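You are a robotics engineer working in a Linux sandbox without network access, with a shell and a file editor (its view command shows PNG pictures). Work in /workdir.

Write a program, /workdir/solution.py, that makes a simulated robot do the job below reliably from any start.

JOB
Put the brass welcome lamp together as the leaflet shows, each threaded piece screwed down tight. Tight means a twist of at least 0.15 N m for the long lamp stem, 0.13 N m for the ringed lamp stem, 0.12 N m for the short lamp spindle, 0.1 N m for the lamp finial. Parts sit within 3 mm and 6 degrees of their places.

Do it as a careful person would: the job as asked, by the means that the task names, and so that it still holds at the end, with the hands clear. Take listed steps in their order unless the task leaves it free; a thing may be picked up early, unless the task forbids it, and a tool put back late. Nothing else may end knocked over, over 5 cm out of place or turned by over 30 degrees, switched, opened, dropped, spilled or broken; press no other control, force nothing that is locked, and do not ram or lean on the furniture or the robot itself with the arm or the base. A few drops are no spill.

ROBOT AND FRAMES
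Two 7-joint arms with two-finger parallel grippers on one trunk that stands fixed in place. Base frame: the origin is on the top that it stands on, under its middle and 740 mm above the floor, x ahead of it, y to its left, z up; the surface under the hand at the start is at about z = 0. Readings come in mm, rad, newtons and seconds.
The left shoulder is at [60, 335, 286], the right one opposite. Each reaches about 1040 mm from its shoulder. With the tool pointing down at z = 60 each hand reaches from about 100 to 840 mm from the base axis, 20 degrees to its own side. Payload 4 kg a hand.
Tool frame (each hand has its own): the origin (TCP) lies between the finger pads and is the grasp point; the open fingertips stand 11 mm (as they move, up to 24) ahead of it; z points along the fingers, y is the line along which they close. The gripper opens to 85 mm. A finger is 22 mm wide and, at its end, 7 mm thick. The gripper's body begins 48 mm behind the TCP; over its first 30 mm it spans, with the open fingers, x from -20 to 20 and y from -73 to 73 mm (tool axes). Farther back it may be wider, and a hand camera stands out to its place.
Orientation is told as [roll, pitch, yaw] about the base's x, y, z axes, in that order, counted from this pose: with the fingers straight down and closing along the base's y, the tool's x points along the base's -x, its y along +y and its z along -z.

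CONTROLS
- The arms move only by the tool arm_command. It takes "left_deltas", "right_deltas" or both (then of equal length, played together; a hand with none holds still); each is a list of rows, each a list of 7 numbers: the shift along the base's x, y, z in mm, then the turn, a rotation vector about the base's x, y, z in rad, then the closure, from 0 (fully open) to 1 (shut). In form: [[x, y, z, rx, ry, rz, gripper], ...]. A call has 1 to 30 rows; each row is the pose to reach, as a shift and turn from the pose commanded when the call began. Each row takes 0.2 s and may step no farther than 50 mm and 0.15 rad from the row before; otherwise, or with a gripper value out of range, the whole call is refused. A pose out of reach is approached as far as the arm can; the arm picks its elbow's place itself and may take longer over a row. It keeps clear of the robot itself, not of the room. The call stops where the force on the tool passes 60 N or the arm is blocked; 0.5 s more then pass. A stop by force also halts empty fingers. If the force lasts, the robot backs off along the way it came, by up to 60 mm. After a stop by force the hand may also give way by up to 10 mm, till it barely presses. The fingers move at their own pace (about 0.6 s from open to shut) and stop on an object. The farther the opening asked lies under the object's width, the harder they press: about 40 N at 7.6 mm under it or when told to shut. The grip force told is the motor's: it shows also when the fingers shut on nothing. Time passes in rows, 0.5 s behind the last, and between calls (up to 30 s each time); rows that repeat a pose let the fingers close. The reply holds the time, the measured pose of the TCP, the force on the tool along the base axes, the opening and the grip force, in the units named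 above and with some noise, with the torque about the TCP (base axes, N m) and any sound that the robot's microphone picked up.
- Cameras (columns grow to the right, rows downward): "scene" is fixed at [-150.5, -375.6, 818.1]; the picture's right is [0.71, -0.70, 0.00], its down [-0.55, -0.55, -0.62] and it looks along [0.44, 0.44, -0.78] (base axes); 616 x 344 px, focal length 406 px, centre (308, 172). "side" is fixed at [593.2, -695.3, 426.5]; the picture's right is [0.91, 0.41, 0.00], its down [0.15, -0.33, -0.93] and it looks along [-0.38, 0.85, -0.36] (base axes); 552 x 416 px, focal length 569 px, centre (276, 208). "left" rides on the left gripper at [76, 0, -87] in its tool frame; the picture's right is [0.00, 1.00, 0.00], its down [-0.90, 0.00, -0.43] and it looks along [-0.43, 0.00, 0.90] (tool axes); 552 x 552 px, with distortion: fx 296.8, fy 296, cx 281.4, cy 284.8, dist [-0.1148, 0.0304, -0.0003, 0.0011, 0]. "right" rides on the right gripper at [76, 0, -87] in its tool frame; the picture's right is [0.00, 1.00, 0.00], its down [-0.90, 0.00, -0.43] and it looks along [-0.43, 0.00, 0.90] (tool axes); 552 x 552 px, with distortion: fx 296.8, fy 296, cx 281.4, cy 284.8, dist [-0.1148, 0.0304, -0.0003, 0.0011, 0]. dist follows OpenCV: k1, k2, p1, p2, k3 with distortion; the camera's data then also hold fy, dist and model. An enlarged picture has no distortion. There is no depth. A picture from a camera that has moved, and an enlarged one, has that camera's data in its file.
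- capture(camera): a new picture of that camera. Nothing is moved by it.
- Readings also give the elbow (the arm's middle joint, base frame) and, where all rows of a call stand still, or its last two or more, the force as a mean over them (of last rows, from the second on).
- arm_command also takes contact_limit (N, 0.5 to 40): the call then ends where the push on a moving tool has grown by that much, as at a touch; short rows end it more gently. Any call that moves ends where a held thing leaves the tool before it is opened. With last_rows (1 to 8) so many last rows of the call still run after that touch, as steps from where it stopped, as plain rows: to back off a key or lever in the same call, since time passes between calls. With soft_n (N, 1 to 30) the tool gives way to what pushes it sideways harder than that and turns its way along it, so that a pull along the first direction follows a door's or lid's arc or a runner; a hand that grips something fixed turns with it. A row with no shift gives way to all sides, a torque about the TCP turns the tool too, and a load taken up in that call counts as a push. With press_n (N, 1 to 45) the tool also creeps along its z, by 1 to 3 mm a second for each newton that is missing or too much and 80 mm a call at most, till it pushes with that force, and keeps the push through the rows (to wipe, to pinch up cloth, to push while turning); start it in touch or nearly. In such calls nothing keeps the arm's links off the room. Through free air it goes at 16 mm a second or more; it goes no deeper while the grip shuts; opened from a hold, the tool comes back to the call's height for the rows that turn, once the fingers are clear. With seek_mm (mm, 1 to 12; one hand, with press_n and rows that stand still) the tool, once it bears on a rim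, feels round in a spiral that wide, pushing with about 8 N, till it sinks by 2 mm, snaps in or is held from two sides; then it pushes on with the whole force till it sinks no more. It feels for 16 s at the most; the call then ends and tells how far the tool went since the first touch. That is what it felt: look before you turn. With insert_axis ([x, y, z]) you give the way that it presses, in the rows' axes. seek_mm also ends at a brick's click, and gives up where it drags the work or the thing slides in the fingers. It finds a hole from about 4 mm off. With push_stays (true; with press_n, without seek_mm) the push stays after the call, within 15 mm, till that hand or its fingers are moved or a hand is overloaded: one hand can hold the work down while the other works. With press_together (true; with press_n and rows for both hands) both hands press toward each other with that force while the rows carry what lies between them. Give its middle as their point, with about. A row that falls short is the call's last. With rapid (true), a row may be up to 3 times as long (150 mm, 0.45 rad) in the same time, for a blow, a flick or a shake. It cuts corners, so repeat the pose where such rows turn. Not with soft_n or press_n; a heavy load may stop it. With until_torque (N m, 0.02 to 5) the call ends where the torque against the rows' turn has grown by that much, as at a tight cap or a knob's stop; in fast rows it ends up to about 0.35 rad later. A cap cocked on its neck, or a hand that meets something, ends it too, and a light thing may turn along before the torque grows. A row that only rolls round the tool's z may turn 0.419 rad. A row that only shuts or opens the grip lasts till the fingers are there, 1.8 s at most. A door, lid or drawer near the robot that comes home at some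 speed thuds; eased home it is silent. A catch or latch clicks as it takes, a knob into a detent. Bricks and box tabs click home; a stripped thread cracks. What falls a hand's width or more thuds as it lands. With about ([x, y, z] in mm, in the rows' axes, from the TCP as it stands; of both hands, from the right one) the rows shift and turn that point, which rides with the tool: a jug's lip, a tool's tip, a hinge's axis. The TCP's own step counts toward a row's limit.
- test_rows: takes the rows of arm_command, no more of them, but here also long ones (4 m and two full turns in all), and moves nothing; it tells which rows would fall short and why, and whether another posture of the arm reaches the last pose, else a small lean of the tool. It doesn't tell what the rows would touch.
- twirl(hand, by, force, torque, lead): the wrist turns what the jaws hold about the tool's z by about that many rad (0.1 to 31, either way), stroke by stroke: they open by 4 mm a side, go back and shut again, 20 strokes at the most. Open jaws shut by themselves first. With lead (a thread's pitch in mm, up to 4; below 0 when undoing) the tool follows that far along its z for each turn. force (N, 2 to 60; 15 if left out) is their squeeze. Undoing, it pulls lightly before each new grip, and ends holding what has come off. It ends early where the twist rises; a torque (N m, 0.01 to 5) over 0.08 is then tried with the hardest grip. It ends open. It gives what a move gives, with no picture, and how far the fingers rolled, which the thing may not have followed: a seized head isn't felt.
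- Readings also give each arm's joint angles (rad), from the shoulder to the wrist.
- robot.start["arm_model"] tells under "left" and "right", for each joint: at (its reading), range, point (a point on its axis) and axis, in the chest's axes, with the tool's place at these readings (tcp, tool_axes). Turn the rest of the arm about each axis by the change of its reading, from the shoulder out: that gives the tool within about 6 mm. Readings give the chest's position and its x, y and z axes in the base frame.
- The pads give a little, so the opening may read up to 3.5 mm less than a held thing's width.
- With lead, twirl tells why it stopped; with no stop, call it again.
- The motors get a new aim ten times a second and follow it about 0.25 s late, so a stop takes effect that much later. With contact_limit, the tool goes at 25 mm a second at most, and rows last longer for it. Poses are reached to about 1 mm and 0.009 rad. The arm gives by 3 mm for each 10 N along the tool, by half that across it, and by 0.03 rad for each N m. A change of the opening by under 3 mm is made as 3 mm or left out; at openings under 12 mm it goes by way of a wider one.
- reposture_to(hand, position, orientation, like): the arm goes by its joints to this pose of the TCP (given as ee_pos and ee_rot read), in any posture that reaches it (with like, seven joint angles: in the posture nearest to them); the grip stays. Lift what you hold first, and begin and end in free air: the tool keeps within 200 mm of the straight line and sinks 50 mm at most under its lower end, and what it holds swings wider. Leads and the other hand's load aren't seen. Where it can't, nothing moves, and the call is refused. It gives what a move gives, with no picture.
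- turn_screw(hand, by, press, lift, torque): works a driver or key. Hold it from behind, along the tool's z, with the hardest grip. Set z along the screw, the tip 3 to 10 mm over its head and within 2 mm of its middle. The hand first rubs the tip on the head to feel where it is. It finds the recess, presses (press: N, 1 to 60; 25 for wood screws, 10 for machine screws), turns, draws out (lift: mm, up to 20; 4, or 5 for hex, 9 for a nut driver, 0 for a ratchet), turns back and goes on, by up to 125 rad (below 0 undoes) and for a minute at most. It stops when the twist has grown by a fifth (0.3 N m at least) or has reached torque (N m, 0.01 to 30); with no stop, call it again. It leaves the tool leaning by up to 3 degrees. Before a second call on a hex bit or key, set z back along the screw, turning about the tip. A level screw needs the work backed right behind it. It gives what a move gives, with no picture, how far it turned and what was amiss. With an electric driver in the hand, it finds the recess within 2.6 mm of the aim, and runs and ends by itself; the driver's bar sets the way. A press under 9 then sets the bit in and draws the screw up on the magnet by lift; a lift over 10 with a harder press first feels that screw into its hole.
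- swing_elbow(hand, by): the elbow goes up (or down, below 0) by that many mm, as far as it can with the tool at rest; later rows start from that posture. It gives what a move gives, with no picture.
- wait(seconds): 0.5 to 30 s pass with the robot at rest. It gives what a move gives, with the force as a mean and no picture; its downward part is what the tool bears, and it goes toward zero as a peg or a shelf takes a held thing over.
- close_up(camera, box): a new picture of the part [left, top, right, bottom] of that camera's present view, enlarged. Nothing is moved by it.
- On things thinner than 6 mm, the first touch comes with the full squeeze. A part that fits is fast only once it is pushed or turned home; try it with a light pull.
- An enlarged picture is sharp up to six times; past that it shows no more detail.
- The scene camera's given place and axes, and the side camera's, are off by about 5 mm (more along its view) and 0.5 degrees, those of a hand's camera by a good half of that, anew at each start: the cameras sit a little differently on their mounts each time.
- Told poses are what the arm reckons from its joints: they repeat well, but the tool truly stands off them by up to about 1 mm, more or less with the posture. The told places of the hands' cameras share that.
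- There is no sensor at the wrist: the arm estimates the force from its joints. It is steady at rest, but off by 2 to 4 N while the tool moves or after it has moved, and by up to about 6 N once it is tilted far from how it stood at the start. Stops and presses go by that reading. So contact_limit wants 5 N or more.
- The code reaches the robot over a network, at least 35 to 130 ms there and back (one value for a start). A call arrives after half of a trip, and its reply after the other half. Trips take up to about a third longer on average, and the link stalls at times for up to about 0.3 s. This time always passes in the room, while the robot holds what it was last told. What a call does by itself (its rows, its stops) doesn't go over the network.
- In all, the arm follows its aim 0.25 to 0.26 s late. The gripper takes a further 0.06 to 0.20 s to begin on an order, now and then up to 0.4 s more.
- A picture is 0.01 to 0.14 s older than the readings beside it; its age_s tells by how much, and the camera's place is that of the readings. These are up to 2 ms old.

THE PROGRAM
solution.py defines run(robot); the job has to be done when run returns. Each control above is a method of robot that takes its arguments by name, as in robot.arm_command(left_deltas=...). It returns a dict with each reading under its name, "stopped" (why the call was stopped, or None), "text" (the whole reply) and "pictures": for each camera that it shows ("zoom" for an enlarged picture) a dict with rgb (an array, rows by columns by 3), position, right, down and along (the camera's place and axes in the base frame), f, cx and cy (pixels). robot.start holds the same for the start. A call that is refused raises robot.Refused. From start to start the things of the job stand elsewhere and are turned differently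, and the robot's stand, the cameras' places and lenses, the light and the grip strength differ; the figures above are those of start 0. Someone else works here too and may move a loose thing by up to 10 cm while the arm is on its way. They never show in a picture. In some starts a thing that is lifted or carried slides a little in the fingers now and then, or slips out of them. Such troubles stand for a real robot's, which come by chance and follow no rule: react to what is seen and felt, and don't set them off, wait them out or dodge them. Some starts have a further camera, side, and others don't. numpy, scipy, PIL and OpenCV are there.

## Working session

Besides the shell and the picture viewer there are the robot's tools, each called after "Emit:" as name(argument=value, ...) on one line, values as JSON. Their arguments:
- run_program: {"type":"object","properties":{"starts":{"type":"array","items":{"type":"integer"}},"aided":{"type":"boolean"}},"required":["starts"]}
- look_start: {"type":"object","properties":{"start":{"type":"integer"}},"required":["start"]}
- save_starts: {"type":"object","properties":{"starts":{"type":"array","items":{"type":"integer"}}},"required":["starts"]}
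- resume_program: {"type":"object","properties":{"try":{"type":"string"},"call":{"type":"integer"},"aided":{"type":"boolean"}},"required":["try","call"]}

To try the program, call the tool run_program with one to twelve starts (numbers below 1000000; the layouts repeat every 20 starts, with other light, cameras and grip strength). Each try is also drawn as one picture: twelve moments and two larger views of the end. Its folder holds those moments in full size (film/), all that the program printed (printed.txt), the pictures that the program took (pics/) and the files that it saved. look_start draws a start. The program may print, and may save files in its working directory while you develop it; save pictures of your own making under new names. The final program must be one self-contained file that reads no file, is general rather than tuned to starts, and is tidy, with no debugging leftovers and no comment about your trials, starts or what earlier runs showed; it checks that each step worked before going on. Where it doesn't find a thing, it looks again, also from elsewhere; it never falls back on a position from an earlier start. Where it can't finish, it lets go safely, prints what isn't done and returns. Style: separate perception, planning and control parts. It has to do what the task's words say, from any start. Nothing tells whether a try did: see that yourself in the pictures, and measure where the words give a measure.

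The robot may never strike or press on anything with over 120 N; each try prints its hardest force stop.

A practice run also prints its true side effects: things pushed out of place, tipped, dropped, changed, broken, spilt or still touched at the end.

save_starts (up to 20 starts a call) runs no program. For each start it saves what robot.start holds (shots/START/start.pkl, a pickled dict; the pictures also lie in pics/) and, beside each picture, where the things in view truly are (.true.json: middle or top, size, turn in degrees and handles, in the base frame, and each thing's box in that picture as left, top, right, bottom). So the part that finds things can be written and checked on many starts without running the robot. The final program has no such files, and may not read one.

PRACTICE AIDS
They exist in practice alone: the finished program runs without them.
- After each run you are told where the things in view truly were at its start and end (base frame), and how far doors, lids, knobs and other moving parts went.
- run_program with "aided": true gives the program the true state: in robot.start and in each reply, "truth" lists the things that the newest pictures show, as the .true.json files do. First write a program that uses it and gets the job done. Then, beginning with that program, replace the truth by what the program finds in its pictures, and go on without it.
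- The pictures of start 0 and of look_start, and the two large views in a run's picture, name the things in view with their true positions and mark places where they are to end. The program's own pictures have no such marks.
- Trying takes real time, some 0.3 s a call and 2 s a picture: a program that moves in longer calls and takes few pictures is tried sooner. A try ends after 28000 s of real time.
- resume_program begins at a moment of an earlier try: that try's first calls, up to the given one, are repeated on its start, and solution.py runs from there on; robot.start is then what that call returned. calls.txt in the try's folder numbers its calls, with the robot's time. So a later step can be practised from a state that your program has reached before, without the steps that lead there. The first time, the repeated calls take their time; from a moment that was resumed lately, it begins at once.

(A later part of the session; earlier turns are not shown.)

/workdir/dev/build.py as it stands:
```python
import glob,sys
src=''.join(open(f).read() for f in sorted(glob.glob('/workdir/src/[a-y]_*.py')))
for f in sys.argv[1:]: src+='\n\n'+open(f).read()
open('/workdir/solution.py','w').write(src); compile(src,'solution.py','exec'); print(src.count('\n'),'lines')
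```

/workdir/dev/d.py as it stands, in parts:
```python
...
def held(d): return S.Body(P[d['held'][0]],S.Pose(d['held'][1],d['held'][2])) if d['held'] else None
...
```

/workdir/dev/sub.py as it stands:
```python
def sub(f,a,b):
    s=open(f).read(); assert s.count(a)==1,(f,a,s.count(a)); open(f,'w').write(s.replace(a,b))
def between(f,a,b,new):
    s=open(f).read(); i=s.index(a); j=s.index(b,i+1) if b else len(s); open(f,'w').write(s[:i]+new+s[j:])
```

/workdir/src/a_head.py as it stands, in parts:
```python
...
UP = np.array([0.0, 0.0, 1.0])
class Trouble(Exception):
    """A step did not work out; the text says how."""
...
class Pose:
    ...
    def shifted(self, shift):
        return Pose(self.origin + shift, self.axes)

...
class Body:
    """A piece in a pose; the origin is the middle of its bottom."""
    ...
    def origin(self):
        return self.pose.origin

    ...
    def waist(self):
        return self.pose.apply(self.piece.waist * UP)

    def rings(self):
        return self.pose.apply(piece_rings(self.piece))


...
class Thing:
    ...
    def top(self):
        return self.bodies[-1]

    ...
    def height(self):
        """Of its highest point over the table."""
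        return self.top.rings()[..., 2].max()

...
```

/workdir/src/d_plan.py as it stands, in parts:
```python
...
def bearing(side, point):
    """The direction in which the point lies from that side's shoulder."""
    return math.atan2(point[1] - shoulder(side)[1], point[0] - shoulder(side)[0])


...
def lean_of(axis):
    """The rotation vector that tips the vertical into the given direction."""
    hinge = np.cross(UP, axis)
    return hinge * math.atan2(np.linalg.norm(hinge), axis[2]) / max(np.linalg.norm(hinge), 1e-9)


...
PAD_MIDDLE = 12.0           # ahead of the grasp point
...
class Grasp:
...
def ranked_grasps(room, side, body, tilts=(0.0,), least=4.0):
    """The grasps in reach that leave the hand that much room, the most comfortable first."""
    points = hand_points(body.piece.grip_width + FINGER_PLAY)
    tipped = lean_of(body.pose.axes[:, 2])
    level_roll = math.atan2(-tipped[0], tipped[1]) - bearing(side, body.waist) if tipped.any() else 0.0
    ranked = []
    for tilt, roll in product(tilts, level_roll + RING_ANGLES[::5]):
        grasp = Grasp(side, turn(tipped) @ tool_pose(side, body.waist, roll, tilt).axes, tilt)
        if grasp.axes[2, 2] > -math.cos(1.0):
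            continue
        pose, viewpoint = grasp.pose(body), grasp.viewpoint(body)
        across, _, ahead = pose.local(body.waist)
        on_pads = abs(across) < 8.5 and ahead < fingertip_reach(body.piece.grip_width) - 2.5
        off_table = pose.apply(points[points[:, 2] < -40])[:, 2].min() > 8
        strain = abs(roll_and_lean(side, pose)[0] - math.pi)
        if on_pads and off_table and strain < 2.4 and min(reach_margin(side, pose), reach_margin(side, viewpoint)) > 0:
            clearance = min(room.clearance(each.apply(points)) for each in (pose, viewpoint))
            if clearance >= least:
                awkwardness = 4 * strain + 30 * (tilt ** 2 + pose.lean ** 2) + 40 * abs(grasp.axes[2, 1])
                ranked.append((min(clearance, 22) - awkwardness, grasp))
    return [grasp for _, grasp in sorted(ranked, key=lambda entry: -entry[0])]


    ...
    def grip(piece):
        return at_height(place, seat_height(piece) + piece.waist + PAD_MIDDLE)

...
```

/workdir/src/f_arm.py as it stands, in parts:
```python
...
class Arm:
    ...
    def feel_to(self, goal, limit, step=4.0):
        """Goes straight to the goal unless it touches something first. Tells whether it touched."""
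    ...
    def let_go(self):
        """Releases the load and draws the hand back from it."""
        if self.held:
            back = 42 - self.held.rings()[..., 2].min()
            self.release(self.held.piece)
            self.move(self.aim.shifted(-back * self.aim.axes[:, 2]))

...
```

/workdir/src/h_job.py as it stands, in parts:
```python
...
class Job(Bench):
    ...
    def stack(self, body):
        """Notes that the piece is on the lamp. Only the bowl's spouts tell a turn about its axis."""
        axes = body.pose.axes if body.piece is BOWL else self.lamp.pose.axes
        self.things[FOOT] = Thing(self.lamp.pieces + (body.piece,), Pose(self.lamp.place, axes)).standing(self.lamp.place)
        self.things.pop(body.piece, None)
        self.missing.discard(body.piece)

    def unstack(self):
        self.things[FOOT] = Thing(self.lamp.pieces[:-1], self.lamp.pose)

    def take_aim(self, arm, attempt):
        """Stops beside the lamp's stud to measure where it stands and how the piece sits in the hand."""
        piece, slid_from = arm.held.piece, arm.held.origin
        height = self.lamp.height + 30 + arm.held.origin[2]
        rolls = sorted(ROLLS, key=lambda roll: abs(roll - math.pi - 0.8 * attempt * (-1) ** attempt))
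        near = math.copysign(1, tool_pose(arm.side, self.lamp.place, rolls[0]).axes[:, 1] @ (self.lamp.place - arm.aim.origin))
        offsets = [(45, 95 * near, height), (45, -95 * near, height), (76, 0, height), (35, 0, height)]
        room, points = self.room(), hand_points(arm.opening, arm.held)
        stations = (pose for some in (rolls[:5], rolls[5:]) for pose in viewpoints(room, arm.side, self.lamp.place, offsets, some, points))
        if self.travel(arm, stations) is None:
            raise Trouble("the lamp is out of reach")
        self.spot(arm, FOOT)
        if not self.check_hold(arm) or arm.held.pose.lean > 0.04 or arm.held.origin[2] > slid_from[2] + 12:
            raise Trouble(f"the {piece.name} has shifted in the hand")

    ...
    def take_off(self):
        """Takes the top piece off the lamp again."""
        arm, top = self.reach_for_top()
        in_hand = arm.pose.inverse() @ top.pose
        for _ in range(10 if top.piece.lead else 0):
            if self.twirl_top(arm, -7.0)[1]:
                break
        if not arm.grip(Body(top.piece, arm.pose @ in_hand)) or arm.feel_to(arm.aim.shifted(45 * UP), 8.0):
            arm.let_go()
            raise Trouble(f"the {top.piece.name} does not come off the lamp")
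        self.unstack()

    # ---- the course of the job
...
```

```bash
cd /workdir && python3 - <<'EOF'
import sys; sys.path.insert(0,'dev')
from sub import *
sub('src/h_job.py','''        if not arm.grip(Body(top.piece, arm.pose @ in_hand)) or arm.feel_to(arm.aim.shifted(45 * UP), 8.0):
            arm.let_go()
            raise Trouble(f"the {top.piece.name} does not come off the lamp")
        self.unstack()
''','''        if not arm.grip(Body(top.piece, arm.pose @ in_hand)):
            raise Trouble(f"the {top.piece.name} was not gripped")
        self.unstack()
        if arm.feel_to(arm.aim.shifted(45 * UP), 8.0):
            self.stack(arm.load)
            arm.let_go()
            raise Trouble(f"the {top.piece.name} does not come off the lamp")
''')
sub('src/h_job.py','''        piece, slid_from = arm.held.piece, arm.held.origin
''','')
sub('src/h_job.py','''arm.held.origin[2] > slid_from[2] + 12:
            raise Trouble(f"the {piece.name} has shifted in the hand")''','''arm.held.waist[2] > PAD_MIDDLE + 9:
            raise Trouble(f"the {arm.held.piece.name} has shifted in the hand")''')
sub('src/d_plan.py','''    hinge = np.cross(UP, axis)
    return hinge * math.atan2(np.linalg.norm(hinge), axis[2]) / max(np.linalg.norm(hinge), 1e-9)
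''','''    hinge = np.cross(UP, axis) + (1e-9, 0, 0)
    return hinge * math.atan2(np.linalg.norm(hinge), axis[2]) / np.linalg.norm(hinge)
''')
sub('src/d_plan.py',''' - bearing(side, body.waist) if tipped.any() else 0.0''',''' - bearing(side, body.waist)''')
EOF
python3 dev/build.py dev/hooks.py
```

```text
1666 lines
```

Emit:
run_program(starts=[12], aided=true)

```text
start 12: the program ran to its end; ended at 762 s after 644 calls; force stops 0; side effects: none; picture: runs/015_start12/film.png
truly, at the start (base frame, mm): lamp foot middle [311.0, -159.0, 30.0], turned 20.0 degrees; lamp drip dish middle [217.0, 214.0, 8.0], turned -106.0 degrees; wide lamp collar middle [186.0, -19.0, 6.0], turned -158.0 degrees; lamp oil bowl middle [474.0, 261.0, 12.0], turned 43.0 degrees; small lamp collar middle [349.0, 127.0, 6.0], turned 3.0 degrees; long lamp stem middle [295.0, 11.0, 40.0], turned -167.0 degrees; ringed lamp stem middle [356.0, 430.0, 40.0], turned 159.0 degrees; short lamp spindle middle [369.0, 301.0, 25.0], turned -77.0 degrees; lamp finial middle [464.0, 74.0, 24.0], turned -24.0 degrees; lamp leaflet middle [669.0, 75.0, 133.0], turned -90.0 degrees; bell push module middle [360.0, -340.0, 17.0], turned -90.0 degrees; switch module middle [270.0, -340.0, 17.0], turned -90.0 degrees; pilot light module middle [360.0, -410.0, 16.0], turned -90.0 degrees; cover frame middle [455.0, -410.0, 4.0], turned -90.0 degrees
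truly, at the end (base frame, mm): lamp foot middle [258.0, -195.0, 30.0], turned 23.0 degrees; lamp drip dish middle [259.0, -196.0, 43.0], turned -145.0 degrees; wide lamp collar middle [186.0, -19.0, 6.0], turned -158.0 degrees; lamp oil bowl middle [474.0, 261.0, 12.0], turned 43.0 degrees; small lamp collar middle [349.0, 127.0, 6.0], turned 3.0 degrees; long lamp stem middle [361.0, -200.0, 40.0], turned 180.0 degrees; ringed lamp stem middle [356.0, 430.0, 40.0], turned 159.0 degrees; short lamp spindle middle [369.0, 301.0, 25.0], turned -77.0 degrees; lamp finial middle [464.0, 74.0, 24.0], turned -24.0 degrees; switch module middle [270.0, -410.0, 17.0], turned -90.0 degrees; switch module middle [270.0, -340.0, 17.0], turned -90.0 degrees; pilot light module middle [360.0, -410.0, 16.0], turned -90.0 degrees; switch module middle [270.0, -480.0, 17.0], turned -90.0 degrees; bell push module middle [360.0, -340.0, 17.0], turned -90.0 degrees; fuse holder module middle [360.0, -480.0, 18.0], turned -90.0 degrees; cover frame middle [455.0, -410.0, 4.0], turned -90.0 degrees
0.041 -0.035  0.239  0.002 -0.001  0.004] 0.99 [-0.81  -0.095  0.869  0.004  0.008 -0.005] 1.0
DEV depth long lamp stem [0.17 0.55 3.96] [-0.8, 4.8, -4.9] True
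[722 v116] spot lamp foot [259.54, -192.26] [0.5, -0.3] z 0.01 sup 0.95/0.95
DEV hold [-0.031 -0.104  0.078  0.    -0.001  0.002] 0.99 [-0.823 -0.104  0.689  0.     0.013  0.001] 1.0
DEV depth long lamp stem [ 0.14 -0.04  4.18] [0.6, -1.0, -4.3] True
[735 v118] spot lamp foot [257.67, -194.95] [0.7, 0.0] z -0.08 sup 0.87/0.87
DEV hold [-0.036  0.049 -0.137  0.001 -0.001 -0.002] 1.0 [-0.668  0.038  0.434  0.001  0.009 -0.002] 0.97
DEV depth long lamp stem [-0.52 -0.06  3.92] [-3.8, 0.6, -2.0] True
Setback: the long lamp stem does not go onto the stud
DEV hold [ 0.011 -0.004 -0.029  0.     0.001  0.   ] 1.0 [-1.705  0.042 -0.931  0.     0.061 -0.005] 0.9
[758 v120] put_down done
Not done: long lamp stem, wide lamp collar, ringed lamp stem, lamp oil bowl, short lamp spindle, small lamp collar, lamp finial
------------------------------------------------------------------------------------------------------------------------------------------------------------------------------------------------------------------------------------------------------------------------------------------------------------------------------------------------------------------------------------------------------------------------------------------------------------------------------------------------------------------------------------------------------------------------------------------------------------------------------------------------------------------------------------------------------------------------------------------------------------------------------------------------------------------------------------------------------------------------------------------------------------------------------------------------------------------------------------------------------------------------------------------------------------------------------------------------------------------------------------------------------------------------------------------------------------------------------------------------------------------------------------------------------------------------------------------------------------------------------------------------------------------------------------------------------------------------------------------------------------------------------------------------------------
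END 762.5 lamp drip dish
```

```bash
cd /workdir && grep -v "DEV hold" runs/015_start12/printed.txt | head -40 | cut -c1-200; grep -n "arm_command" runs/015_start12/calls.txt | sed -n 1,3p | cut -c1-300; grep "DEV depth" runs/014_start12/printed.txt
```

```text
[30 v14] look_around strays [[450.0, -353.0], [339.0, -371.0]]
[37 v15] look_around strays [[424.0, -407.0]]
[40 v17] look_around strays [[455.0, -410.0], [356.0, -339.0]]
[42 v18] look_around strays [[460.0, -410.0]]
[44 v19] look_around strays [[471.0, -423.0]]
[72 v28] calibrate right [2.99, 3.3, -2.32]
[77 v29] spot lamp drip dish [216.74, 214.61] [-0.3, 0.6] z -0.03 sup 1.00/1.00
[82 v30] spot lamp drip dish [216.73, 214.54] [-0.3, 0.5] z 0.14 sup 1.00/1.00
[89 v30] pick_up right lamp drip dish roll 3.16 tilt 0.0 held [-0.41, 0.03, 28.8] w 30.1 F 23.6
[93 v31] spot lamp foot [311.66, -158.04] [0.7, 1.0] z 0.09 sup 0.97/0.97
DEV depth lamp drip dish [ 0.05  0.05 -0.24] [0.7, -0.3, -1.0] True
DEV seat [ 0.199  0.042 -0.023  0.004] 1.0 1.0 91
[110 v33] add lamp drip dish DONE
[114 v34] spot long lamp stem [294.59, 10.85] [-0.4, -0.2] z -0.28 sup 0.99/0.99
[121 v35] spot long lamp stem [294.72, 10.66] [-0.3, -0.3] z -0.43 sup 0.98/0.98
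[129 v35] pick_up right long lamp stem roll 3.22 tilt 0.0 held [0.58, 0.06, 41.9] w 28.8 F 23.6
[131 v36] spot lamp foot [311.71, -158.11] [0.7, 0.9] z -0.29 sup 0.94/0.94
DEV depth long lamp stem [-0.01 -0.33  4.03] [1.5, -0.3, -2.2] True
[144 v38] spot lamp foot [309.43, -157.89] [0.4, 1.1] z -0.06 sup 0.90/0.90
DEV depth long lamp stem [-0.59 -0.43  4.16] [-1.8, -1.9, -2.0] True
[160 v40] spot lamp foot [310.37, -157.63] [0.4, 0.4] z -0.22 sup 0.96/0.96
DEV depth long lamp stem [-0.66  0.23  3.95] [-3.7, -2.8, -1.0] True
Setback: the long lamp stem does not go onto the stud
[182 v42] put_down done
[185 v43] spot long lamp stem [341.27, -60.35] [0.3, 0.6] z 0.05 sup 0.87/0.94
[192 v44] spot long lamp stem [340.82, -60.27] [-0.2, 0.7] z -0.35 sup 0.63/0.96
[196 v44] pick_up right long lamp stem roll 3.42 tilt 0.0 held [0.07, -0.0, 42.3] w 25.7 F 23.4
[199 v45] spot lamp foot [313.01, -156.31] [1.0, 0.7] z -0.35 sup 0.99/0.99
Setback: the long lamp stem has shifted in the hand
[209 v47] put_down done
[212 v48] spot long lamp stem [220.12, -99.8] [0.1, 0.2] z -0.04 sup 1.00/1.00
[219 v49] spot long lamp stem [220.19, -99.63] [0.2, 0.4] z -0.49 sup 1.00/1.00
[223 v49] pick_up right long lamp stem roll 2.18 tilt 0.0 held [-0.12, 0.06, 42.0] w 29.4 F 23.8
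[225 v50] spot lamp foot [312.88, -156.3] [0.9, 0.7] z -0.19 sup 0.99/0.99
DEV depth long lamp stem [-0.23 -0.25  4.01] [-1.5, -1.9, -4.3] True
[239 v52] spot lamp foot [310.21, -156.41] [-0.8, -0.4] z 0.03 sup 0.84/0.84
DEV depth long lamp stem [0.76 0.25 4.14] [3.8, -1.1, -3.5] True
[255 v54] spot lamp foot [303.75, -159.95] [-0.3, 0.1] z 0.02 sup 0.91/0.91
DEV depth long lamp stem [-0.23 -0.1   4.35] [1.2, -0.3, -5.5] True
Setback: the long lamp stem does not go onto the stud
1:1 1.2 s arm_command
2:2 2.5 s arm_command
6:6 20.6 s arm_command
DEV depth lamp drip dish [-0.19 -0.04 -0.17] [-1.8, 0.6, -1.3]
DEV depth long lamp stem [ 0.84 -0.32  4.63] [-0.6, -0.5, -4.0]
```

```bash
cd /workdir && python3 - <<'EOF'
import sys; sys.path.insert(0,'dev')
from sub import *
sub('src/a_head.py','''        return self.top.rings()[..., 2].max()''','''        return max(body.rings()[..., 2].max() for body in self.bodies)''')
EOF
python3 dev/build.py dev/hooks.py; grep -n "Setback\|left the\|heard" runs/015_start12/printed.txt | cut -c1-160 | sort -k2 | uniq -c -f1; grep "DEV hold" runs/015_start12/printed.txt | sed -n 5,9p
```

```text
1666 lines
      1 107:Setback: the lamp foot is not where it was
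      8 123:Setback: the long lamp stem does not go onto the stud
      1 35:Setback: the long lamp stem has shifted in the hand
DEV hold [-0.012  0.037 -0.187 -0.    -0.     0.002] 0.94 [-0.799  0.037 -0.551 -0.     0.027  0.006] 0.9
DEV hold [ 0.028 -0.159 28.646  0.    -0.    -0.001] 0.54 [ 2.81   0.202 25.6   -0.013 -0.011 -0.019] 0.93
DEV hold [ 0.02   0.019 -0.372 -0.003  0.002 -0.048] 1.0 [-0.216 -0.081 -0.18  -0.004  0.006 -0.029] 1.0
DEV hold [-0.055 -0.101  0.989  0.001 -0.002  0.004] 0.99 [-0.785 -0.157  1.528  0.     0.011  0.   ] 1.0
DEV hold [-0.048 -0.05  -0.032 -0.    -0.002 -0.003] 1.0 [-0.793 -0.073  0.555 -0.     0.011  0.002] 1.0
```

Emit:
run_program(starts=[1,3,4,7,9,12,13,16,17,19], aided=true)

```text
start 1: the program ran to its end; ended at 1258 s after 542 calls; force stops 0; side effects: none; picture: runs/016_start1/film.png
truly, at the start (base frame, mm): lamp foot middle [259.0, 183.0, 30.0], turned 30.0 degrees; lamp drip dish middle [226.0, 362.0, 8.0], turned -52.0 degrees; wide lamp collar middle [336.0, -13.0, 6.0], turned 101.0 degrees; lamp oil bowl middle [282.0, -186.0, 12.0], turned -59.0 degrees; small lamp collar middle [393.0, 185.0, 6.0], turned 62.0 degrees; long lamp stem middle [430.0, -156.0, 40.0], turned -144.0 degrees; ringed lamp stem middle [377.0, 256.0, 40.0], turned 31.0 degrees; short lamp spindle middle [417.0, 13.0, 25.0], turned -106.0 degrees; lamp finial middle [471.0, 281.0, 24.0], turned 34.0 degrees; lamp leaflet middle [647.0, 47.0, 133.0], turned -86.0 degrees; bell push module middle [360.0, -290.0, 17.0], turned -90.0 degrees; switch module middle [270.0, -290.0, 17.0], turned -90.0 degrees
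truly, at the end (base frame, mm): lamp foot middle [258.0, 186.0, 30.0], turned 21.0 degrees; lamp drip dish middle [258.0, 186.0, 43.0], turned -113.0 degrees; wide lamp collar middle [259.0, 186.0, 116.0], turned 90.0 degrees; lamp oil bowl middle [255.0, 182.0, 181.0], turned -35.0 degrees; small lamp collar middle [258.0, 186.0, 227.0], turned 60.0 degrees; long lamp stem middle [258.0, 186.0, 91.0], turned -164.0 degrees; ringed lamp stem middle [258.0, 186.0, 162.0], turned 158.0 degrees; short lamp spindle middle [258.0, 186.0, 217.0], turned -124.0 degrees; lamp finial middle [258.0, 186.0, 256.0], turned -55.0 degrees; switch module middle [270.0, -430.0, 17.0], turned -90.0 degrees; switch module middle [270.0, -360.0, 17.0], turned -90.0 degrees; fuse holder module middle [360.0, -430.0, 18.0], turned -90.0 degrees; pilot light module middle [360.0, -360.0, 16.0], turned -90.0 degrees; switch module middle [270.0, -290.0, 17.0], turned -90.0 degrees; bell push module middle [360.0, -290.0, 17.0], turned -90.0 degrees; switchboard box middle [350.0, -595.0, 20.0], turned -90.0 degrees
9] spot lamp foot [258.21, 186.15] [0.2, 0.1] z 0.06 sup 0.94/0.94
DEV hold [0.014 0.059 0.408 0.002 0.001 0.005] 0.9 [-0.299  0.059  0.716  0.003  0.008 -0.003] 0.88
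DEV depth lamp finial [0.27 0.19 4.29] [0.6, 1.3, 1.4] True
DEV twirl 6.999 None [ 0.6 -0.2 31.6] [-0.007  0.     0.   ] 2.43 -0.368 34.5
DEV twirl 6.999 None [ 0.5 -0.  31.2] [-0.002 -0.003  0.   ] 2.42 -0.318 34.8
DEV twirl 6.999 None [ 0.3  0.6 30.3] [ 0.005 -0.011  0.   ] 2.42 -0.295 34.8
DEV twirl 6.999 None [ 0.7 -0.1 29.9] [-0.002  0.019  0.   ] 2.42 -0.262 34.5
DEV twirl 6.999 None [ 0.5 -0.1 28.3] [-0.009 -0.007  0.   ] 2.42 -0.26 34.8
DEV twirl 2.845 the twist at the wrist rose to the torque asked for [ 0.3  0.4 28.6] [ 0.004 -0.001  0.   ] 3.0 -0.305 34.5
DEV twirl 0.017 the twist at the wrist rose to the torque asked for [ 0.2  0.4 28.5] [ 0.005 -0.002  0.   ] 3.09 -0.311 34.5
DEV seat [ 0.3   -0.325 -1.332  0.017] 0.87 0.87 60
[1253 v101] add lamp finial DONE
The lamp is put together.
------------------------------------------------------------------------------------------------------------------------------------------------------------------------------------------------------------------------------------------------------------------------------------------------------------------------------------------------------------------------------------------------------------------------------------------------------------------------------------------------------------------------------------------------------------------------------------------------------------------------------------------------------------------------------------------------------------------------------------------------------------------------------------------------------------------------------------------------------------------------------------------------------------------------------------------------------------------------------------------------------------------------------------------------------------------------------------------------------------------------------------------------------------------------------------------------------------------------------------------------------------------------------------------------------------------------------------------------------------------------------------------------------------------------------------------------------------------------------------------------------------------------------------------------------------
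END 1257.7 lamp finial

start 3: the program ran to its end; ended at 466 s after 384 calls; force stops 0; side effects: none; picture: runs/016_start3/film.png
truly, at the start (base frame, mm): lamp foot middle [269.0, -48.0, 30.0], turned 47.0 degrees; lamp drip dish middle [159.0, 153.0, 8.0], turned 134.0 degrees; wide lamp collar middle [400.0, -85.0, 6.0], turned -32.0 degrees; lamp oil bowl middle [399.0, -361.0, 12.0], turned 101.0 degrees; small lamp collar middle [457.0, 107.0, 6.0], turned -59.0 degrees; long lamp stem middle [438.0, -209.0, 40.0], turned -23.0 degrees; ringed lamp stem middle [410.0, 25.0, 40.0], turned 117.0 degrees; short lamp spindle middle [496.0, -1.0, 25.0], turned 83.0 degrees; lamp finial middle [472.0, -70.0, 24.0], turned -93.0 degrees; lamp leaflet middle [654.0, -92.0, 133.0], turned -91.0 degrees; bell push module middle [360.0, -490.0, 17.0], turned -90.0 degrees; cover frame middle [455.0, -560.0, 4.0], turned -90.0 degrees; switch module middle [270.0, -490.0, 17.0], turned -90.0 degrees; pilot light module middle [360.0, -560.0, 16.0], turned -90.0 degrees
truly, at the end (base frame, mm): lamp foot middle [269.0, -48.0, 30.0], turned 47.0 degrees; lamp drip dish middle [268.0, -47.0, 43.0], turned 112.0 degrees; wide lamp collar middle [400.0, -85.0, 6.0], turned -32.0 degrees; lamp oil bowl middle [399.0, -361.0, 12.0], turned 101.0 degrees; small lamp collar middle [457.0, 107.0, 6.0], turned -59.0 degrees; long lamp stem middle [220.0, -140.0, 40.0], turned 0.0 degrees; ringed lamp stem middle [410.0, 25.0, 40.0], turned 117.0 degrees; short lamp spindle middle [496.0, -1.0, 25.0], turned 83.0 degrees; lamp finial middle [472.0, -70.0, 24.0], turned -93.0 degrees; switch module middle [270.0, -490.0, 17.0], turned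 -90.0 degrees; bell push module middle [360.0, -490.0, 17.0], turned -90.0 degrees; switch module middle [270.0, -560.0, 17.0], turned -90.0 degrees; pilot light module middle [360.0, -560.0, 16.0], turned -90.0 degrees; switch module middle [270.0, -630.0, 17.0], turned -90.0 degrees
ong lamp stem [220.7, -139.84] [0.7, 0.2] z -0.30 sup 0.98/0.98
[401 v83] spot long lamp stem [220.63, -139.57] [0.6, 0.4] z -0.23 sup 0.98/0.98
[406 v83] pick_up right long lamp stem roll 3.06 tilt 0.0 held [-0.11, 0.09, 42.3] w 28.7 F 43.6
Setback: the lamp foot is not where it was
DEV hold [-0.008  0.156  0.093 -0.     0.    -0.001] 1.0 [-0.812  0.182  0.697  0.     0.016 -0.001] 1.0
[423 v87] put_down done
[433 v88] spot long lamp stem [220.69, -139.38] [0.7, -0.4] z -0.35 sup 0.98/0.98
[440 v89] spot long lamp stem [220.65, -139.17] [0.7, -0.2] z -0.24 sup 0.99/0.99
[444 v89] pick_up right long lamp stem roll 3.06 tilt 0.0 held [0.36, -0.0, 42.3] w 28.7 F 43.8
Setback: the lamp foot is not where it was
DEV hold [-0.048  0.113  5.46   0.    -0.002  0.003] 1.0 [-0.301  0.148  5.749  0.001  0.     0.001] 1.0
[461 v93] put_down done
Not done: long lamp stem, wide lamp collar, ringed lamp stem, lamp oil bowl, short lamp spindle, small lamp collar, lamp finial
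------------------------------------------------------------------------------------------------------------------------------------------------------------------------------------------------------------------------------------------------------------------------------------------------------------------------------------------------------------------------------------------------------------------------------------------------------------------------------------------------------------------------------------------------------------------------------------------------------------------------------------------------------------------------------------------------------------------------------------------------------------------------------------------------------------------------------------------------------------------------------------------------------------------------------------------------------------------------------------------------------------------------------------------------------------------------------------------------------------------------------------------------------------------------------------------------------------------------------------------------------------------------------------------------------------------------------------------------------------------------------------------------------------------------------------------------------------------------------------------------------------------------------------------------------------
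END 465.7 lamp drip dish

start 4: the program ran to its end; ended at 1142 s after 468 calls; force stops 0; side effects: none; picture: runs/016_start4/film.png
truly, at the start (base frame, mm): lamp foot middle [219.0, 105.0, 30.0], turned 52.0 degrees; lamp drip dish middle [262.0, 372.0, 8.0], turned 43.0 degrees; wide lamp collar middle [286.0, -176.0, 6.0], turned -59.0 degrees; lamp oil bowl middle [451.0, -15.0, 12.0], turned 87.0 degrees; small lamp collar middle [407.0, 358.0, 6.0], turned 99.0 degrees; long lamp stem middle [419.0, -163.0, 40.0], turned -76.0 degrees; ringed lamp stem middle [492.0, 284.0, 40.0], turned -62.0 degrees; short lamp spindle middle [208.0, 250.0, 25.0], turned -147.0 degrees; lamp finial middle [371.0, 92.0, 24.0], turned 109.0 degrees; lamp leaflet middle [665.0, 110.0, 133.0], turned -90.0 degrees; bell push module middle [360.0, -340.0, 17.0], turned -90.0 degrees
truly, at the end (base frame, mm): lamp foot middle [273.0, 124.0, 30.0], turned 48.0 degrees; lamp drip dish middle [273.0, 124.0, 43.0], turned -21.0 degrees; wide lamp collar middle [273.0, 124.0, 116.0], turned -47.0 degrees; lamp oil bowl middle [278.0, 124.0, 181.0], turned 87.0 degrees; small lamp collar middle [273.0, 124.0, 227.0], turned 55.0 degrees; long lamp stem middle [273.0, 124.0, 91.0], turned -84.0 degrees; ringed lamp stem middle [273.0, 124.0, 162.0], turned -160.0 degrees; short lamp spindle middle [273.0, 124.0, 217.0], turned 175.0 degrees; lamp finial middle [273.0, 124.0, 256.0], turned 58.0 degrees; switch module middle [270.0, -410.0, 17.0], turned -90.0 degrees; switch module middle [270.0, -340.0, 17.0], turned -90.0 degrees; pilot light module middle [360.0, -410.0, 16.0], turned -90.0 degrees; switch module middle [270.0, -480.0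, 17.0], turned -90.0 degrees; bell push module middle [360.0, -340.0, 17.0], turned -90.0 degrees; fuse holder module middle [360.0, -480.0, 18.0], turned -90.0 degrees; cover frame middle [455.0, -410.0, 4.0], turned -90.0 degrees
ot [272.55, 124.27] [-0.5, 0.3] z 0.19 sup 0.96/0.96
DEV hold [-0.01   0.201  0.083 -0.     0.     0.   ] 0.9 [-0.421  0.204  0.498 -0.     0.008  0.001] 0.92
DEV depth lamp finial [-0.63  0.06  4.62] [-2.9, 2.2, 0.1] True
DEV twirl 6.999 None [-0.  -0.3 32.2] [ 0.    -0.002  0.   ] -0.72 -1.918 34.8
DEV twirl 6.999 None [ 0.1 -0.1 30.9] [-0.008 -0.001  0.   ] -0.72 -1.93 34.8
DEV twirl 6.999 None [-0.1  0.1 29.8] [-0.005  0.003  0.   ] -0.72 -1.923 34.8
DEV twirl 6.999 None [ 0.1  0.  28.5] [-0.002  0.002  0.   ] -0.72 -1.913 34.5
DEV twirl 6.999 None [-0.1  0.2 27. ] [-0.003 -0.     0.   ] -0.72 -1.911 34.8
DEV twirl 3.142 the twist at the wrist rose to the torque asked for [-0.4  0.1 26.8] [ 0.005 -0.001  0.   ] 0.93 -1.456 34.8
DEV twirl 0.035 the twist at the wrist rose to the torque asked for [-0.3  0.2 26.7] [-0.003 -0.003  0.   ] 3.1 -0.937 34.5
DEV seat [ 0.101  0.12  -0.12   0.011] 0.99 0.99 71
[1136 v93] add lamp finial DONE
The lamp is put together.
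------------------------------------------------------------------------------------------------------------------------------------------------------------------------------------------------------------------------------------------------------------------------------------------------------------------------------------------------------------------------------------------------------------------------------------------------------------------------------------------------------------------------------------------------------------------------------------------------------------------------------------------------------------------------------------------------------------------------------------------------------------------------------------------------------------------------------------------------------------------------------------------------------------------------------------------------------------------------------------------------------------------------------------------------------------------------------------------------------------------------------------------------------------------------------------------------------------------------------------------------------------------------------------------------------------------------------------------------------------------------------------------------------------------------------------------------------------------------------------------------------------------------------------------------------------
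END 1141.6 lamp finial

start 7: the program ran to its end; ended at 1110 s after 432 calls; force stops 0; side effects: none; picture: runs/016_start7/film.png
truly, at the start (base frame, mm): lamp foot middle [335.0, -144.0, 30.0], turned -103.0 degrees; lamp drip dish middle [185.0, 93.0, 8.0], turned -7.0 degrees; wide lamp collar middle [237.0, -273.0, 6.0], turned 173.0 degrees; lamp oil bowl middle [360.0, -325.0, 12.0], turned -173.0 degrees; small lamp collar middle [389.0, 9.0, 6.0], turned -108.0 degrees; long lamp stem middle [223.0, -50.0, 40.0], turned 30.0 degrees; ringed lamp stem middle [318.0, 100.0, 40.0], turned -25.0 degrees; short lamp spindle middle [329.0, -26.0, 25.0], turned 136.0 degrees; lamp finial middle [413.0, 181.0, 24.0], turned -89.0 degrees; lamp leaflet middle [597.0, -78.0, 133.0], turned -94.0 degrees; bell push module middle [310.0, -440.0, 17.0], turned -90.0 degrees; cover frame middle [405.0, -510.0, 4.0], turned -90.0 degrees; pilot light module middle [310.0, -510.0, 16.0], turned -90.0 degrees; switch module middle [220.0, -440.0, 17.0], turned -90.0 degrees; switch module middle [220.0, -510.0, 17.0], turned -90.0 degrees; fuse holder module middle [310.0, -580.0, 18.0], turned -90.0 degrees
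truly, at the end (base frame, mm): lamp foot middle [335.0, -144.0, 30.0], turned -104.0 degrees; lamp drip dish middle [334.0, -144.0, 43.0], turned -102.0 degrees; wide lamp collar middle [335.0, -144.0, 116.0], turned -66.0 degrees; lamp oil bowl middle [332.0, -140.0, 181.0], turned -135.0 degrees; small lamp collar middle [335.0, -143.0, 227.0], turned -118.0 degrees; long lamp stem middle [335.0, -144.0, 91.0], turned -17.0 degrees; ringed lamp stem middle [335.0, -144.0, 162.0], turned -60.0 degrees; short lamp spindle middle [335.0, -144.0, 217.0], turned 80.0 degrees; lamp finial middle [335.0, -144.0, 256.0], turned -141.0 degrees; bell push module middle [310.0, -440.0, 17.0], turned -90.0 degrees; switch module middle [220.0, -440.0, 17.0], turned -90.0 degrees; pilot light module middle [310.0, -510.0, 16.0], turned -90.0 degrees; switch module middle [220.0, -510.0, 17.0], turned -90.0 degrees; fuse holder module middle [310.0, -580.0, 18.0], turned -90.0 degrees; cover frame middle [405.0, -510.0, 4.0], turned -90.0 degrees; switch module middle [220.0, -580.0, 17.0], turned -90.0 degrees
3] spot lamp foot [335.24, -143.58] [1.2, 0.4] z -0.22 sup 0.97/0.97
DEV hold [ 0.004 -0.272  0.307 -0.001  0.    -0.   ] 0.97 [-0.021 -0.275  0.33  -0.001  0.001 -0.   ] 0.97
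DEV depth lamp finial [-1.04  0.05  4.39] [-2.1, -1.6, 0.0] True
DEV twirl 6.999 None [-0.7 -0.3 30.8] [0.005 0.006 0.   ] 2.43 -0.131 34.8
DEV twirl 6.999 None [-0.9 -0.3 30.1] [0.009 0.003 0.   ] 2.42 -0.183 35.1
DEV twirl 6.999 None [-1.2 -0.1 29.3] [-0.003  0.002  0.   ] 2.42 -0.213 34.8
DEV twirl 6.999 None [-1.2 -0.1 29.1] [-0.008  0.001  0.   ] 2.42 -0.229 34.8
DEV twirl 6.999 None [-1.2 -0.2 28.6] [ 0.009 -0.004  0.   ] 2.42 -0.232 34.8
DEV twirl 3.299 the twist at the wrist rose to the torque asked for [-0.8 -0.4 28. ] [-0.003  0.     0.   ] 4.01 -0.382 34.8
DEV twirl 0.017 the twist at the wrist rose to the torque asked for [ 0.1  0.2 27.6] [0.005 0.002 0.   ] 2.96 -0.278 34.3
DEV seat [0.016 0.351 0.197 0.007] 1.0 1.0 71
[1106 v85] add lamp finial DONE
The lamp is put together.
------------------------------------------------------------------------------------------------------------------------------------------------------------------------------------------------------------------------------------------------------------------------------------------------------------------------------------------------------------------------------------------------------------------------------------------------------------------------------------------------------------------------------------------------------------------------------------------------------------------------------------------------------------------------------------------------------------------------------------------------------------------------------------------------------------------------------------------------------------------------------------------------------------------------------------------------------------------------------------------------------------------------------------------------------------------------------------------------------------------------------------------------------------------------------------------------------------------------------------------------------------------------------------------------------------------------------------------------------------------------------------------------------------------------------------------------------------------------------------------------------------------------------------------------------------
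END 1110.4 lamp finial

start 9: the program ran to its end; ended at 627 s after 448 calls; force stops 0; side effects: none; picture: runs/016_start9/film.png
truly, at the start (base frame, mm): lamp foot middle [322.0, 63.0, 30.0], turned -159.0 degrees; lamp drip dish middle [260.0, 358.0, 8.0], turned 53.0 degrees; wide lamp collar middle [255.0, -111.0, 6.0], turned -98.0 degrees; lamp oil bowl middle [422.0, -104.0, 12.0], turned 23.0 degrees; small lamp collar middle [469.0, 225.0, 6.0], turned -128.0 degrees; long lamp stem middle [511.0, 20.0, 40.0], turned -3.0 degrees; ringed lamp stem middle [378.0, 244.0, 40.0], turned 19.0 degrees; short lamp spindle middle [457.0, 368.0, 25.0], turned 177.0 degrees; lamp finial middle [454.0, 23.0, 24.0], turned -103.0 degrees; lamp leaflet middle [657.0, -14.0, 133.0], turned -88.0 degrees; bell push module middle [360.0, -340.0, 17.0], turned -90.0 degrees; switch module middle [270.0, -340.0, 17.0], turned -90.0 degrees; cover frame middle [455.0, -410.0, 4.0], turned -90.0 degrees; pilot light module middle [360.0, -410.0, 16.0], turned -90.0 degrees
truly, at the end (base frame, mm): lamp foot middle [322.0, 63.0, 30.0], turned -166.0 degrees; lamp drip dish middle [322.0, 64.0, 43.0], turned 1.0 degrees; wide lamp collar middle [240.0, 140.0, 6.0], turned -56.0 degrees; lamp oil bowl middle [422.0, -104.0, 12.0], turned 23.0 degrees; small lamp collar middle [469.0, 225.0, 6.0], turned -128.0 degrees; long lamp stem middle [322.0, 63.0, 91.0], turned 88.0 degrees; ringed lamp stem middle [378.0, 244.0, 40.0], turned 19.0 degrees; short lamp spindle middle [457.0, 368.0, 25.0], turned 177.0 degrees; lamp finial middle [454.0, 23.0, 24.0], turned -103.0 degrees; switch module middle [270.0, -410.0, 17.0], turned -90.0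 degrees; switch module middle [270.0, -340.0, 17.0], turned -90.0 degrees; pilot light module middle [360.0, -410.0, 16.0], turned -90.0 degrees; switch module middle [270.0, -480.0, 17.0], turned -90.0 degrees; bell push module middle [360.0, -340.0, 17.0], turned -90.0 degrees; fuse holder module middle [360.0, -480.0, 18.0], turned -90.0 degrees; cover frame middle [455.0, -410.0, 4.0], turned -90.0 degrees
spot wide lamp collar [240.47, 139.77] [0.5, -0.2] z 0.01 sup 0.98/0.98
[568 v95] spot wide lamp collar [240.32, 139.91] [0.3, -0.1] z 0.09 sup 1.00/1.00
[572 v95] pick_up left wide lamp collar roll 3.69 tilt 0.0 held [-0.23, -0.03, 22.9] w 49.2 F 44.4
Setback: the lamp foot is not where it was
DEV hold [-0.087 -0.053 -0.041  0.001  0.001  0.007] 1.0 [-0.145 -0.041 -0.062  0.001  0.004 -0.001] 1.0
[589 v99] put_down done
[592 v100] spot wide lamp collar [240.2, 139.75] [0.2, -0.2] z 0.10 sup 0.99/0.99
[597 v101] spot wide lamp collar [240.15, 140.08] [0.1, 0.1] z -0.26 sup 1.00/1.00
[605 v101] pick_up left wide lamp collar roll 3.69 tilt 0.0 held [0.07, 0.02, 22.5] w 49.2 F 44.7
Setback: the lamp foot is not where it was
DEV hold [ 0.061 -0.077  0.427  0.001  0.001 -0.002] 0.99 [ 0.118 -0.059  0.238  0.002  0.005 -0.002] 1.0
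[622 v105] put_down done
Not done: wide lamp collar, ringed lamp stem, lamp oil bowl, short lamp spindle, small lamp collar, lamp finial
------------------------------------------------------------------------------------------------------------------------------------------------------------------------------------------------------------------------------------------------------------------------------------------------------------------------------------------------------------------------------------------------------------------------------------------------------------------------------------------------------------------------------------------------------------------------------------------------------------------------------------------------------------------------------------------------------------------------------------------------------------------------------------------------------------------------------------------------------------------------------------------------------------------------------------------------------------------------------------------------------------------------------------------------------------------------------------------------------------------------------------------------------------------------------------------------------------------------------------------------------------------------------------------------------------------------------------------------------------------------------------------------------------------------------------------------------------------------------------------------------------------------------------------------------------
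END 626.5 long lamp stem

start 12: the program ran to its end; ended at 1132 s after 394 calls; force stops 0; side effects: none; picture: runs/016_start12/film.png
truly, at the start (base frame, mm): lamp foot middle [311.0, -159.0, 30.0], turned 20.0 degrees; lamp drip dish middle [217.0, 214.0, 8.0], turned -106.0 degrees; wide lamp collar middle [186.0, -19.0, 6.0], turned -158.0 degrees; lamp oil bowl middle [474.0, 261.0, 12.0], turned 43.0 degrees; small lamp collar middle [349.0, 127.0, 6.0], turned 3.0 degrees; long lamp stem middle [295.0, 11.0, 40.0], turned -167.0 degrees; ringed lamp stem middle [356.0, 430.0, 40.0], turned 159.0 degrees; short lamp spindle middle [369.0, 301.0, 25.0], turned -77.0 degrees; lamp finial middle [464.0, 74.0, 24.0], turned -24.0 degrees; lamp leaflet middle [669.0, 75.0, 133.0], turned -90.0 degrees; bell push module middle [360.0, -340.0, 17.0], turned -90.0 degrees; switch module middle [270.0, -340.0, 17.0], turned -90.0 degrees; pilot light module middle [360.0, -410.0, 16.0], turned -90.0 degrees; cover frame middle [455.0, -410.0, 4.0], turned -90.0 degrees
truly, at the end (base frame, mm): lamp foot middle [312.0, -159.0, 30.0], turned 19.0 degrees; lamp drip dish middle [312.0, -158.0, 43.0], turned -151.0 degrees; wide lamp collar middle [312.0, -158.0, 116.0], turned 157.0 degrees; lamp oil bowl middle [311.0, -164.0, 181.0], turned -14.0 degrees; small lamp collar middle [312.0, -159.0, 227.0], turned -28.0 degrees; long lamp stem middle [312.0, -159.0, 91.0], turned 147.0 degrees; ringed lamp stem middle [312.0, -159.0, 162.0], turned 56.0 degrees; short lamp spindle middle [312.0, -159.0, 217.0], turned -175.0 degrees; lamp finial middle [312.0, -159.0, 256.0], turned -89.0 degrees; switch module middle [270.0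, -410.0, 17.0], turned -90.0 degrees; switch module middle [270.0, -340.0, 17.0], turned -90.0 degrees; pilot light module middle [360.0, -410.0, 16.0], turned -90.0 degrees; switch module middle [270.0, -480.0, 17.0], turned -90.0 degrees; bell push module middle [360.0, -340.0, 17.0], turned -90.0 degrees; fuse holder module middle [360.0, -480.0, 18.0], turned -90.0 degrees; cover frame middle [455.0, -410.0, 4.0], turned -90.0 degrees
3] spot lamp foot [311.46, -159.11] [-0.5, -1.1] z 0.33 sup 1.00/1.00
DEV hold [-0.034 -0.016 -0.069 -0.    -0.001  0.001] 0.95 [-0.47  -0.013  0.352 -0.     0.007  0.001] 0.93
DEV depth lamp finial [-0.46  0.9   4.57] [0.8, 0.6, 0.8] True
DEV twirl 6.999 None [-0.6  1.3 30.9] [0.005 0.006 0.   ] 2.43 -0.414 35.3
DEV twirl 6.999 None [-0.4  1.5 30.5] [ 0.003 -0.001  0.   ] 2.42 -0.396 35.3
DEV twirl 6.999 None [-0.5  1.1 29.4] [-0.004 -0.008  0.   ] 2.43 -0.384 34.7
DEV twirl 6.999 None [-0.2  1.4 28.3] [0.005 0.006 0.   ] 2.43 -0.38 35.3
DEV twirl 6.999 None [-0.4  1.7 27.3] [-0.002  0.01   0.   ] 2.42 -0.382 34.7
DEV twirl 2.443 the twist at the wrist rose to the torque asked for [-0.3  1.2 27.5] [0.004 0.002 0.   ] 0.36 -0.848 34.7
DEV twirl 0.035 the twist at the wrist rose to the torque asked for [ 0.2 -0.6 27.7] [-0.002  0.001  0.   ] 2.93 -0.262 34.7
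DEV seat [0.046 0.37  0.445 0.018] 0.99 0.99 71
[1124 v85] add lamp finial DONE
The lamp is put together.
------------------------------------------------------------------------------------------------------------------------------------------------------------------------------------------------------------------------------------------------------------------------------------------------------------------------------------------------------------------------------------------------------------------------------------------------------------------------------------------------------------------------------------------------------------------------------------------------------------------------------------------------------------------------------------------------------------------------------------------------------------------------------------------------------------------------------------------------------------------------------------------------------------------------------------------------------------------------------------------------------------------------------------------------------------------------------------------------------------------------------------------------------------------------------------------------------------------------------------------------------------------------------------------------------------------------------------------------------------------------------------------------------------------------------------------------------------------------------------------------------------------------------------------------------------
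END 1131.6 lamp finial

start 13: the program ran to its end; ended at 1142 s after 443 calls; force stops 0; side effects: none; picture: runs/016_start13/film.png
truly, at the start (base frame, mm): lamp foot middle [204.0, 141.0, 30.0], turned -100.0 degrees; lamp drip dish middle [89.0, -159.0, 8.0], turned -155.0 degrees; wide lamp collar middle [190.0, -242.0, 6.0], turned 21.0 degrees; lamp oil bowl middle [389.0, -176.0, 12.0], turned 86.0 degrees; small lamp collar middle [336.0, 60.0, 6.0], turned 55.0 degrees; long lamp stem middle [423.0, 27.0, 40.0], turned 24.0 degrees; ringed lamp stem middle [256.0, 38.0, 40.0], turned -145.0 degrees; short lamp spindle middle [91.0, 86.0, 25.0], turned -109.0 degrees; lamp finial middle [235.0, -65.0, 24.0], turned 176.0 degrees; lamp leaflet middle [449.0, 204.0, 133.0], turned -46.0 degrees; bell push module middle [530.0, -304.0, 17.0], turned -45.0 degrees; switch module middle [467.0, -368.0, 17.0], turned -45.0 degrees; pilot light module middle [580.0, -354.0, 16.0], turned -45.0 degrees; switch module middle [516.0, -417.0, 17.0], turned -45.0 degrees; cover frame middle [647.0, -286.0, 4.0], turned -45.0 degrees; fuse holder module middle [629.0, -403.0, 18.0], turned -45.0 degrees
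truly, at the end (base frame, mm): lamp foot middle [204.0, 141.0, 30.0], turned -101.0 degrees; lamp drip dish middle [203.0, 141.0, 43.0], turned -143.0 degrees; wide lamp collar middle [204.0, 141.0, 116.0], turned 109.0 degrees; lamp oil bowl middle [208.0, 144.0, 181.0], turned 126.0 degrees; small lamp collar middle [204.0, 141.0, 227.0], turned 54.0 degrees; long lamp stem middle [204.0, 141.0, 91.0], turned 34.0 degrees; ringed lamp stem middle [204.0, 141.0, 162.0], turned -170.0 degrees; short lamp spindle middle [204.0, 141.0, 217.0], turned 129.0 degrees; lamp finial middle [204.0, 141.0, 256.0], turned 145.0 degrees; lamp leaflet middle [449.0, 204.0, 133.0], turned -46.0 degrees; switch module middle [467.0, -368.0, 17.0], turned -45.0 degrees; switch module middle [516.0, -417.0, 17.0], turned -45.0 degrees

[910 v84] spot lamp foot [204.17, 140.74] [0.2, -0.3] z 0.07 sup 0.90/0.90
DEV hold [-0.063  0.028  0.114 -0.001 -0.003  0.005] 0.97 [-0.643  0.018  0.694 -0.003  0.006  0.006] 0.98
DEV depth lamp finial [-0.68  0.27  4.88] [-2.5, -2.2, 1.6] True
DEV twirl 6.999 None [ 0.   0.5 31.5] [0.003 0.01  0.   ] 2.42 -0.054 34.8
DEV twirl 6.999 None [-0.5 -0.  30.8] [-0.006 -0.004  0.   ] 2.42 -0.065 34.8
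DEV twirl 6.999 None [-0.7 -0.1 30.7] [-0.003  0.001  0.   ] 2.43 -0.073 35.2
DEV twirl 6.999 None [-0.6 -0.  31.1] [-0.007 -0.01   0.   ] 2.42 -0.051 34.3
DEV twirl 6.999 None [-0.4  0.3 30.3] [0.005 0.011 0.   ] 2.43 -0.059 34.8
DEV twirl 2.635 the twist at the wrist rose to the torque asked for [-0.5 -0.  29.9] [0. 0. 0.] 0.94 0.297 34.8
DEV twirl 0.017 the twist at the wrist rose to the torque asked for [-0.3  0.3 30.2] [0.001 0.002 0.   ] 3.08 -0.213 34.3
DEV seat [ 0.623  0.393 -0.077  0.031] 0.87 0.87 62
[1134 v86] add lamp finial DONE
The lamp is put together.
------------------------------------------------------------------------------------------------------------------------------------------------------------------------------------------------------------------------------------------------------------------------------------------------------------------------------------------------------------------------------------------------------------------------------------------------------------------------------------------------------------------------------------------------------------------------------------------------------------------------------------------------------------------------------------------------------------------------------------------------------------------------------------------------------------------------------------------------------------------------------------------------------------------------------------------------------------------------------------------------------------------------------------------------------------------------------------------------------------------------------------------------------------------------------------------------------------------------------------------------------------------------------------------------------------------------------------------------------------------------------------------------------------------------------------------------------------------------------------------------------------------------------------------------------------
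END 1141.7 lamp finial

start 16: the program ran to its end; ended at 1058 s after 401 calls; force stops 0; side effects: none; picture: runs/016_start16/film.png
truly, at the start (base frame, mm): lamp foot middle [362.0, 303.0, 30.0], turned 154.0 degrees; lamp drip dish middle [63.0, 159.0, 8.0], turned 111.0 degrees; wide lamp collar middle [386.0, 49.0, 6.0], turned -70.0 degrees; lamp oil bowl middle [319.0, -149.0, 12.0], turned -60.0 degrees; small lamp collar middle [119.0, -12.0, 6.0], turned -175.0 degrees; long lamp stem middle [195.0, 114.0, 40.0], turned -83.0 degrees; ringed lamp stem middle [277.0, 104.0, 40.0], turned 79.0 degrees; short lamp spindle middle [338.0, 427.0, 25.0], turned -83.0 degrees; lamp finial middle [323.0, 62.0, 24.0], turned -175.0 degrees; lamp leaflet middle [585.0, 167.0, 133.0], turned -92.0 degrees
truly, at the end (base frame, mm): lamp foot middle [361.0, 303.0, 30.0], turned 151.0 degrees; lamp drip dish middle [362.0, 302.0, 43.0], turned 131.0 degrees; wide lamp collar middle [362.0, 302.0, 116.0], turned -46.0 degrees; lamp oil bowl middle [361.0, 297.0, 181.0], turned -5.0 degrees; small lamp collar middle [362.0, 302.0, 227.0], turned -136.0 degrees; long lamp stem middle [361.0, 303.0, 91.0], turned -52.0 degrees; ringed lamp stem middle [361.0, 303.0, 162.0], turned 97.0 degrees; short lamp spindle middle [361.0, 303.0, 217.0], turned 113.0 degrees; lamp finial middle [361.0, 303.0, 256.0], turned -172.0 degrees; pilot light module middle [310.0, -410.0, 16.0], turned -90.0 degrees; bell push module middle [310.0, -340.0, 17.0], turned -90.0 degrees; switch module middle [220.0, -410.0, 17.0], turned -90.0 degrees; fuse holder module middle [310.0, -480.0, 18.0], turned -90.0 degrees; switch module middle [220.0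, -340.0, 17.0], turned -90.0 degrees; switch module middle [220.0, -480.0, 17.0], turned -90.0 degrees; cover frame middle [405.0, -410.0, 4.0], turned -90.0 degrees
81] spot lamp foot [361.85, 302.5] [0.9, -0.5] z -0.23 sup 0.99/0.99
DEV hold [-0.013  0.024  0.014 -0.001 -0.     0.001] 0.92 [-0.485  0.073  0.555  0.     0.007 -0.002] 0.89
DEV depth lamp finial [-0.55 -0.19  4.69] [-3.2, -1.8, 1.6] True
DEV twirl 6.999 None [-0.4 -0.  30.8] [-0.004  0.001  0.   ] 2.42 0.066 34.7
DEV twirl 6.999 None [ 0.  -0.3 29.4] [-0.001  0.006  0.   ] 2.42 0.0 34.7
DEV twirl 6.999 None [-0.3  0.1 29.4] [ 0.006 -0.     0.   ] 2.42 -0.037 34.7
DEV twirl 6.999 None [ 0.  -0.2 28.4] [0.002 0.004 0.   ] 2.42 -0.056 34.4
DEV twirl 6.999 None [-0.1 -0.3 27.2] [-0.01  0.    0.  ] 2.43 -0.063 34.7
DEV twirl 2.845 the twist at the wrist rose to the torque asked for [-0.8  0.2 26.6] [0.007 0.001 0.   ] 3.1 -0.052 34.4
DEV twirl 0.017 the twist at the wrist rose to the torque asked for [ 0.  -0.  26.6] [-0.004 -0.001  0.   ] 3.1 -0.047 34.4
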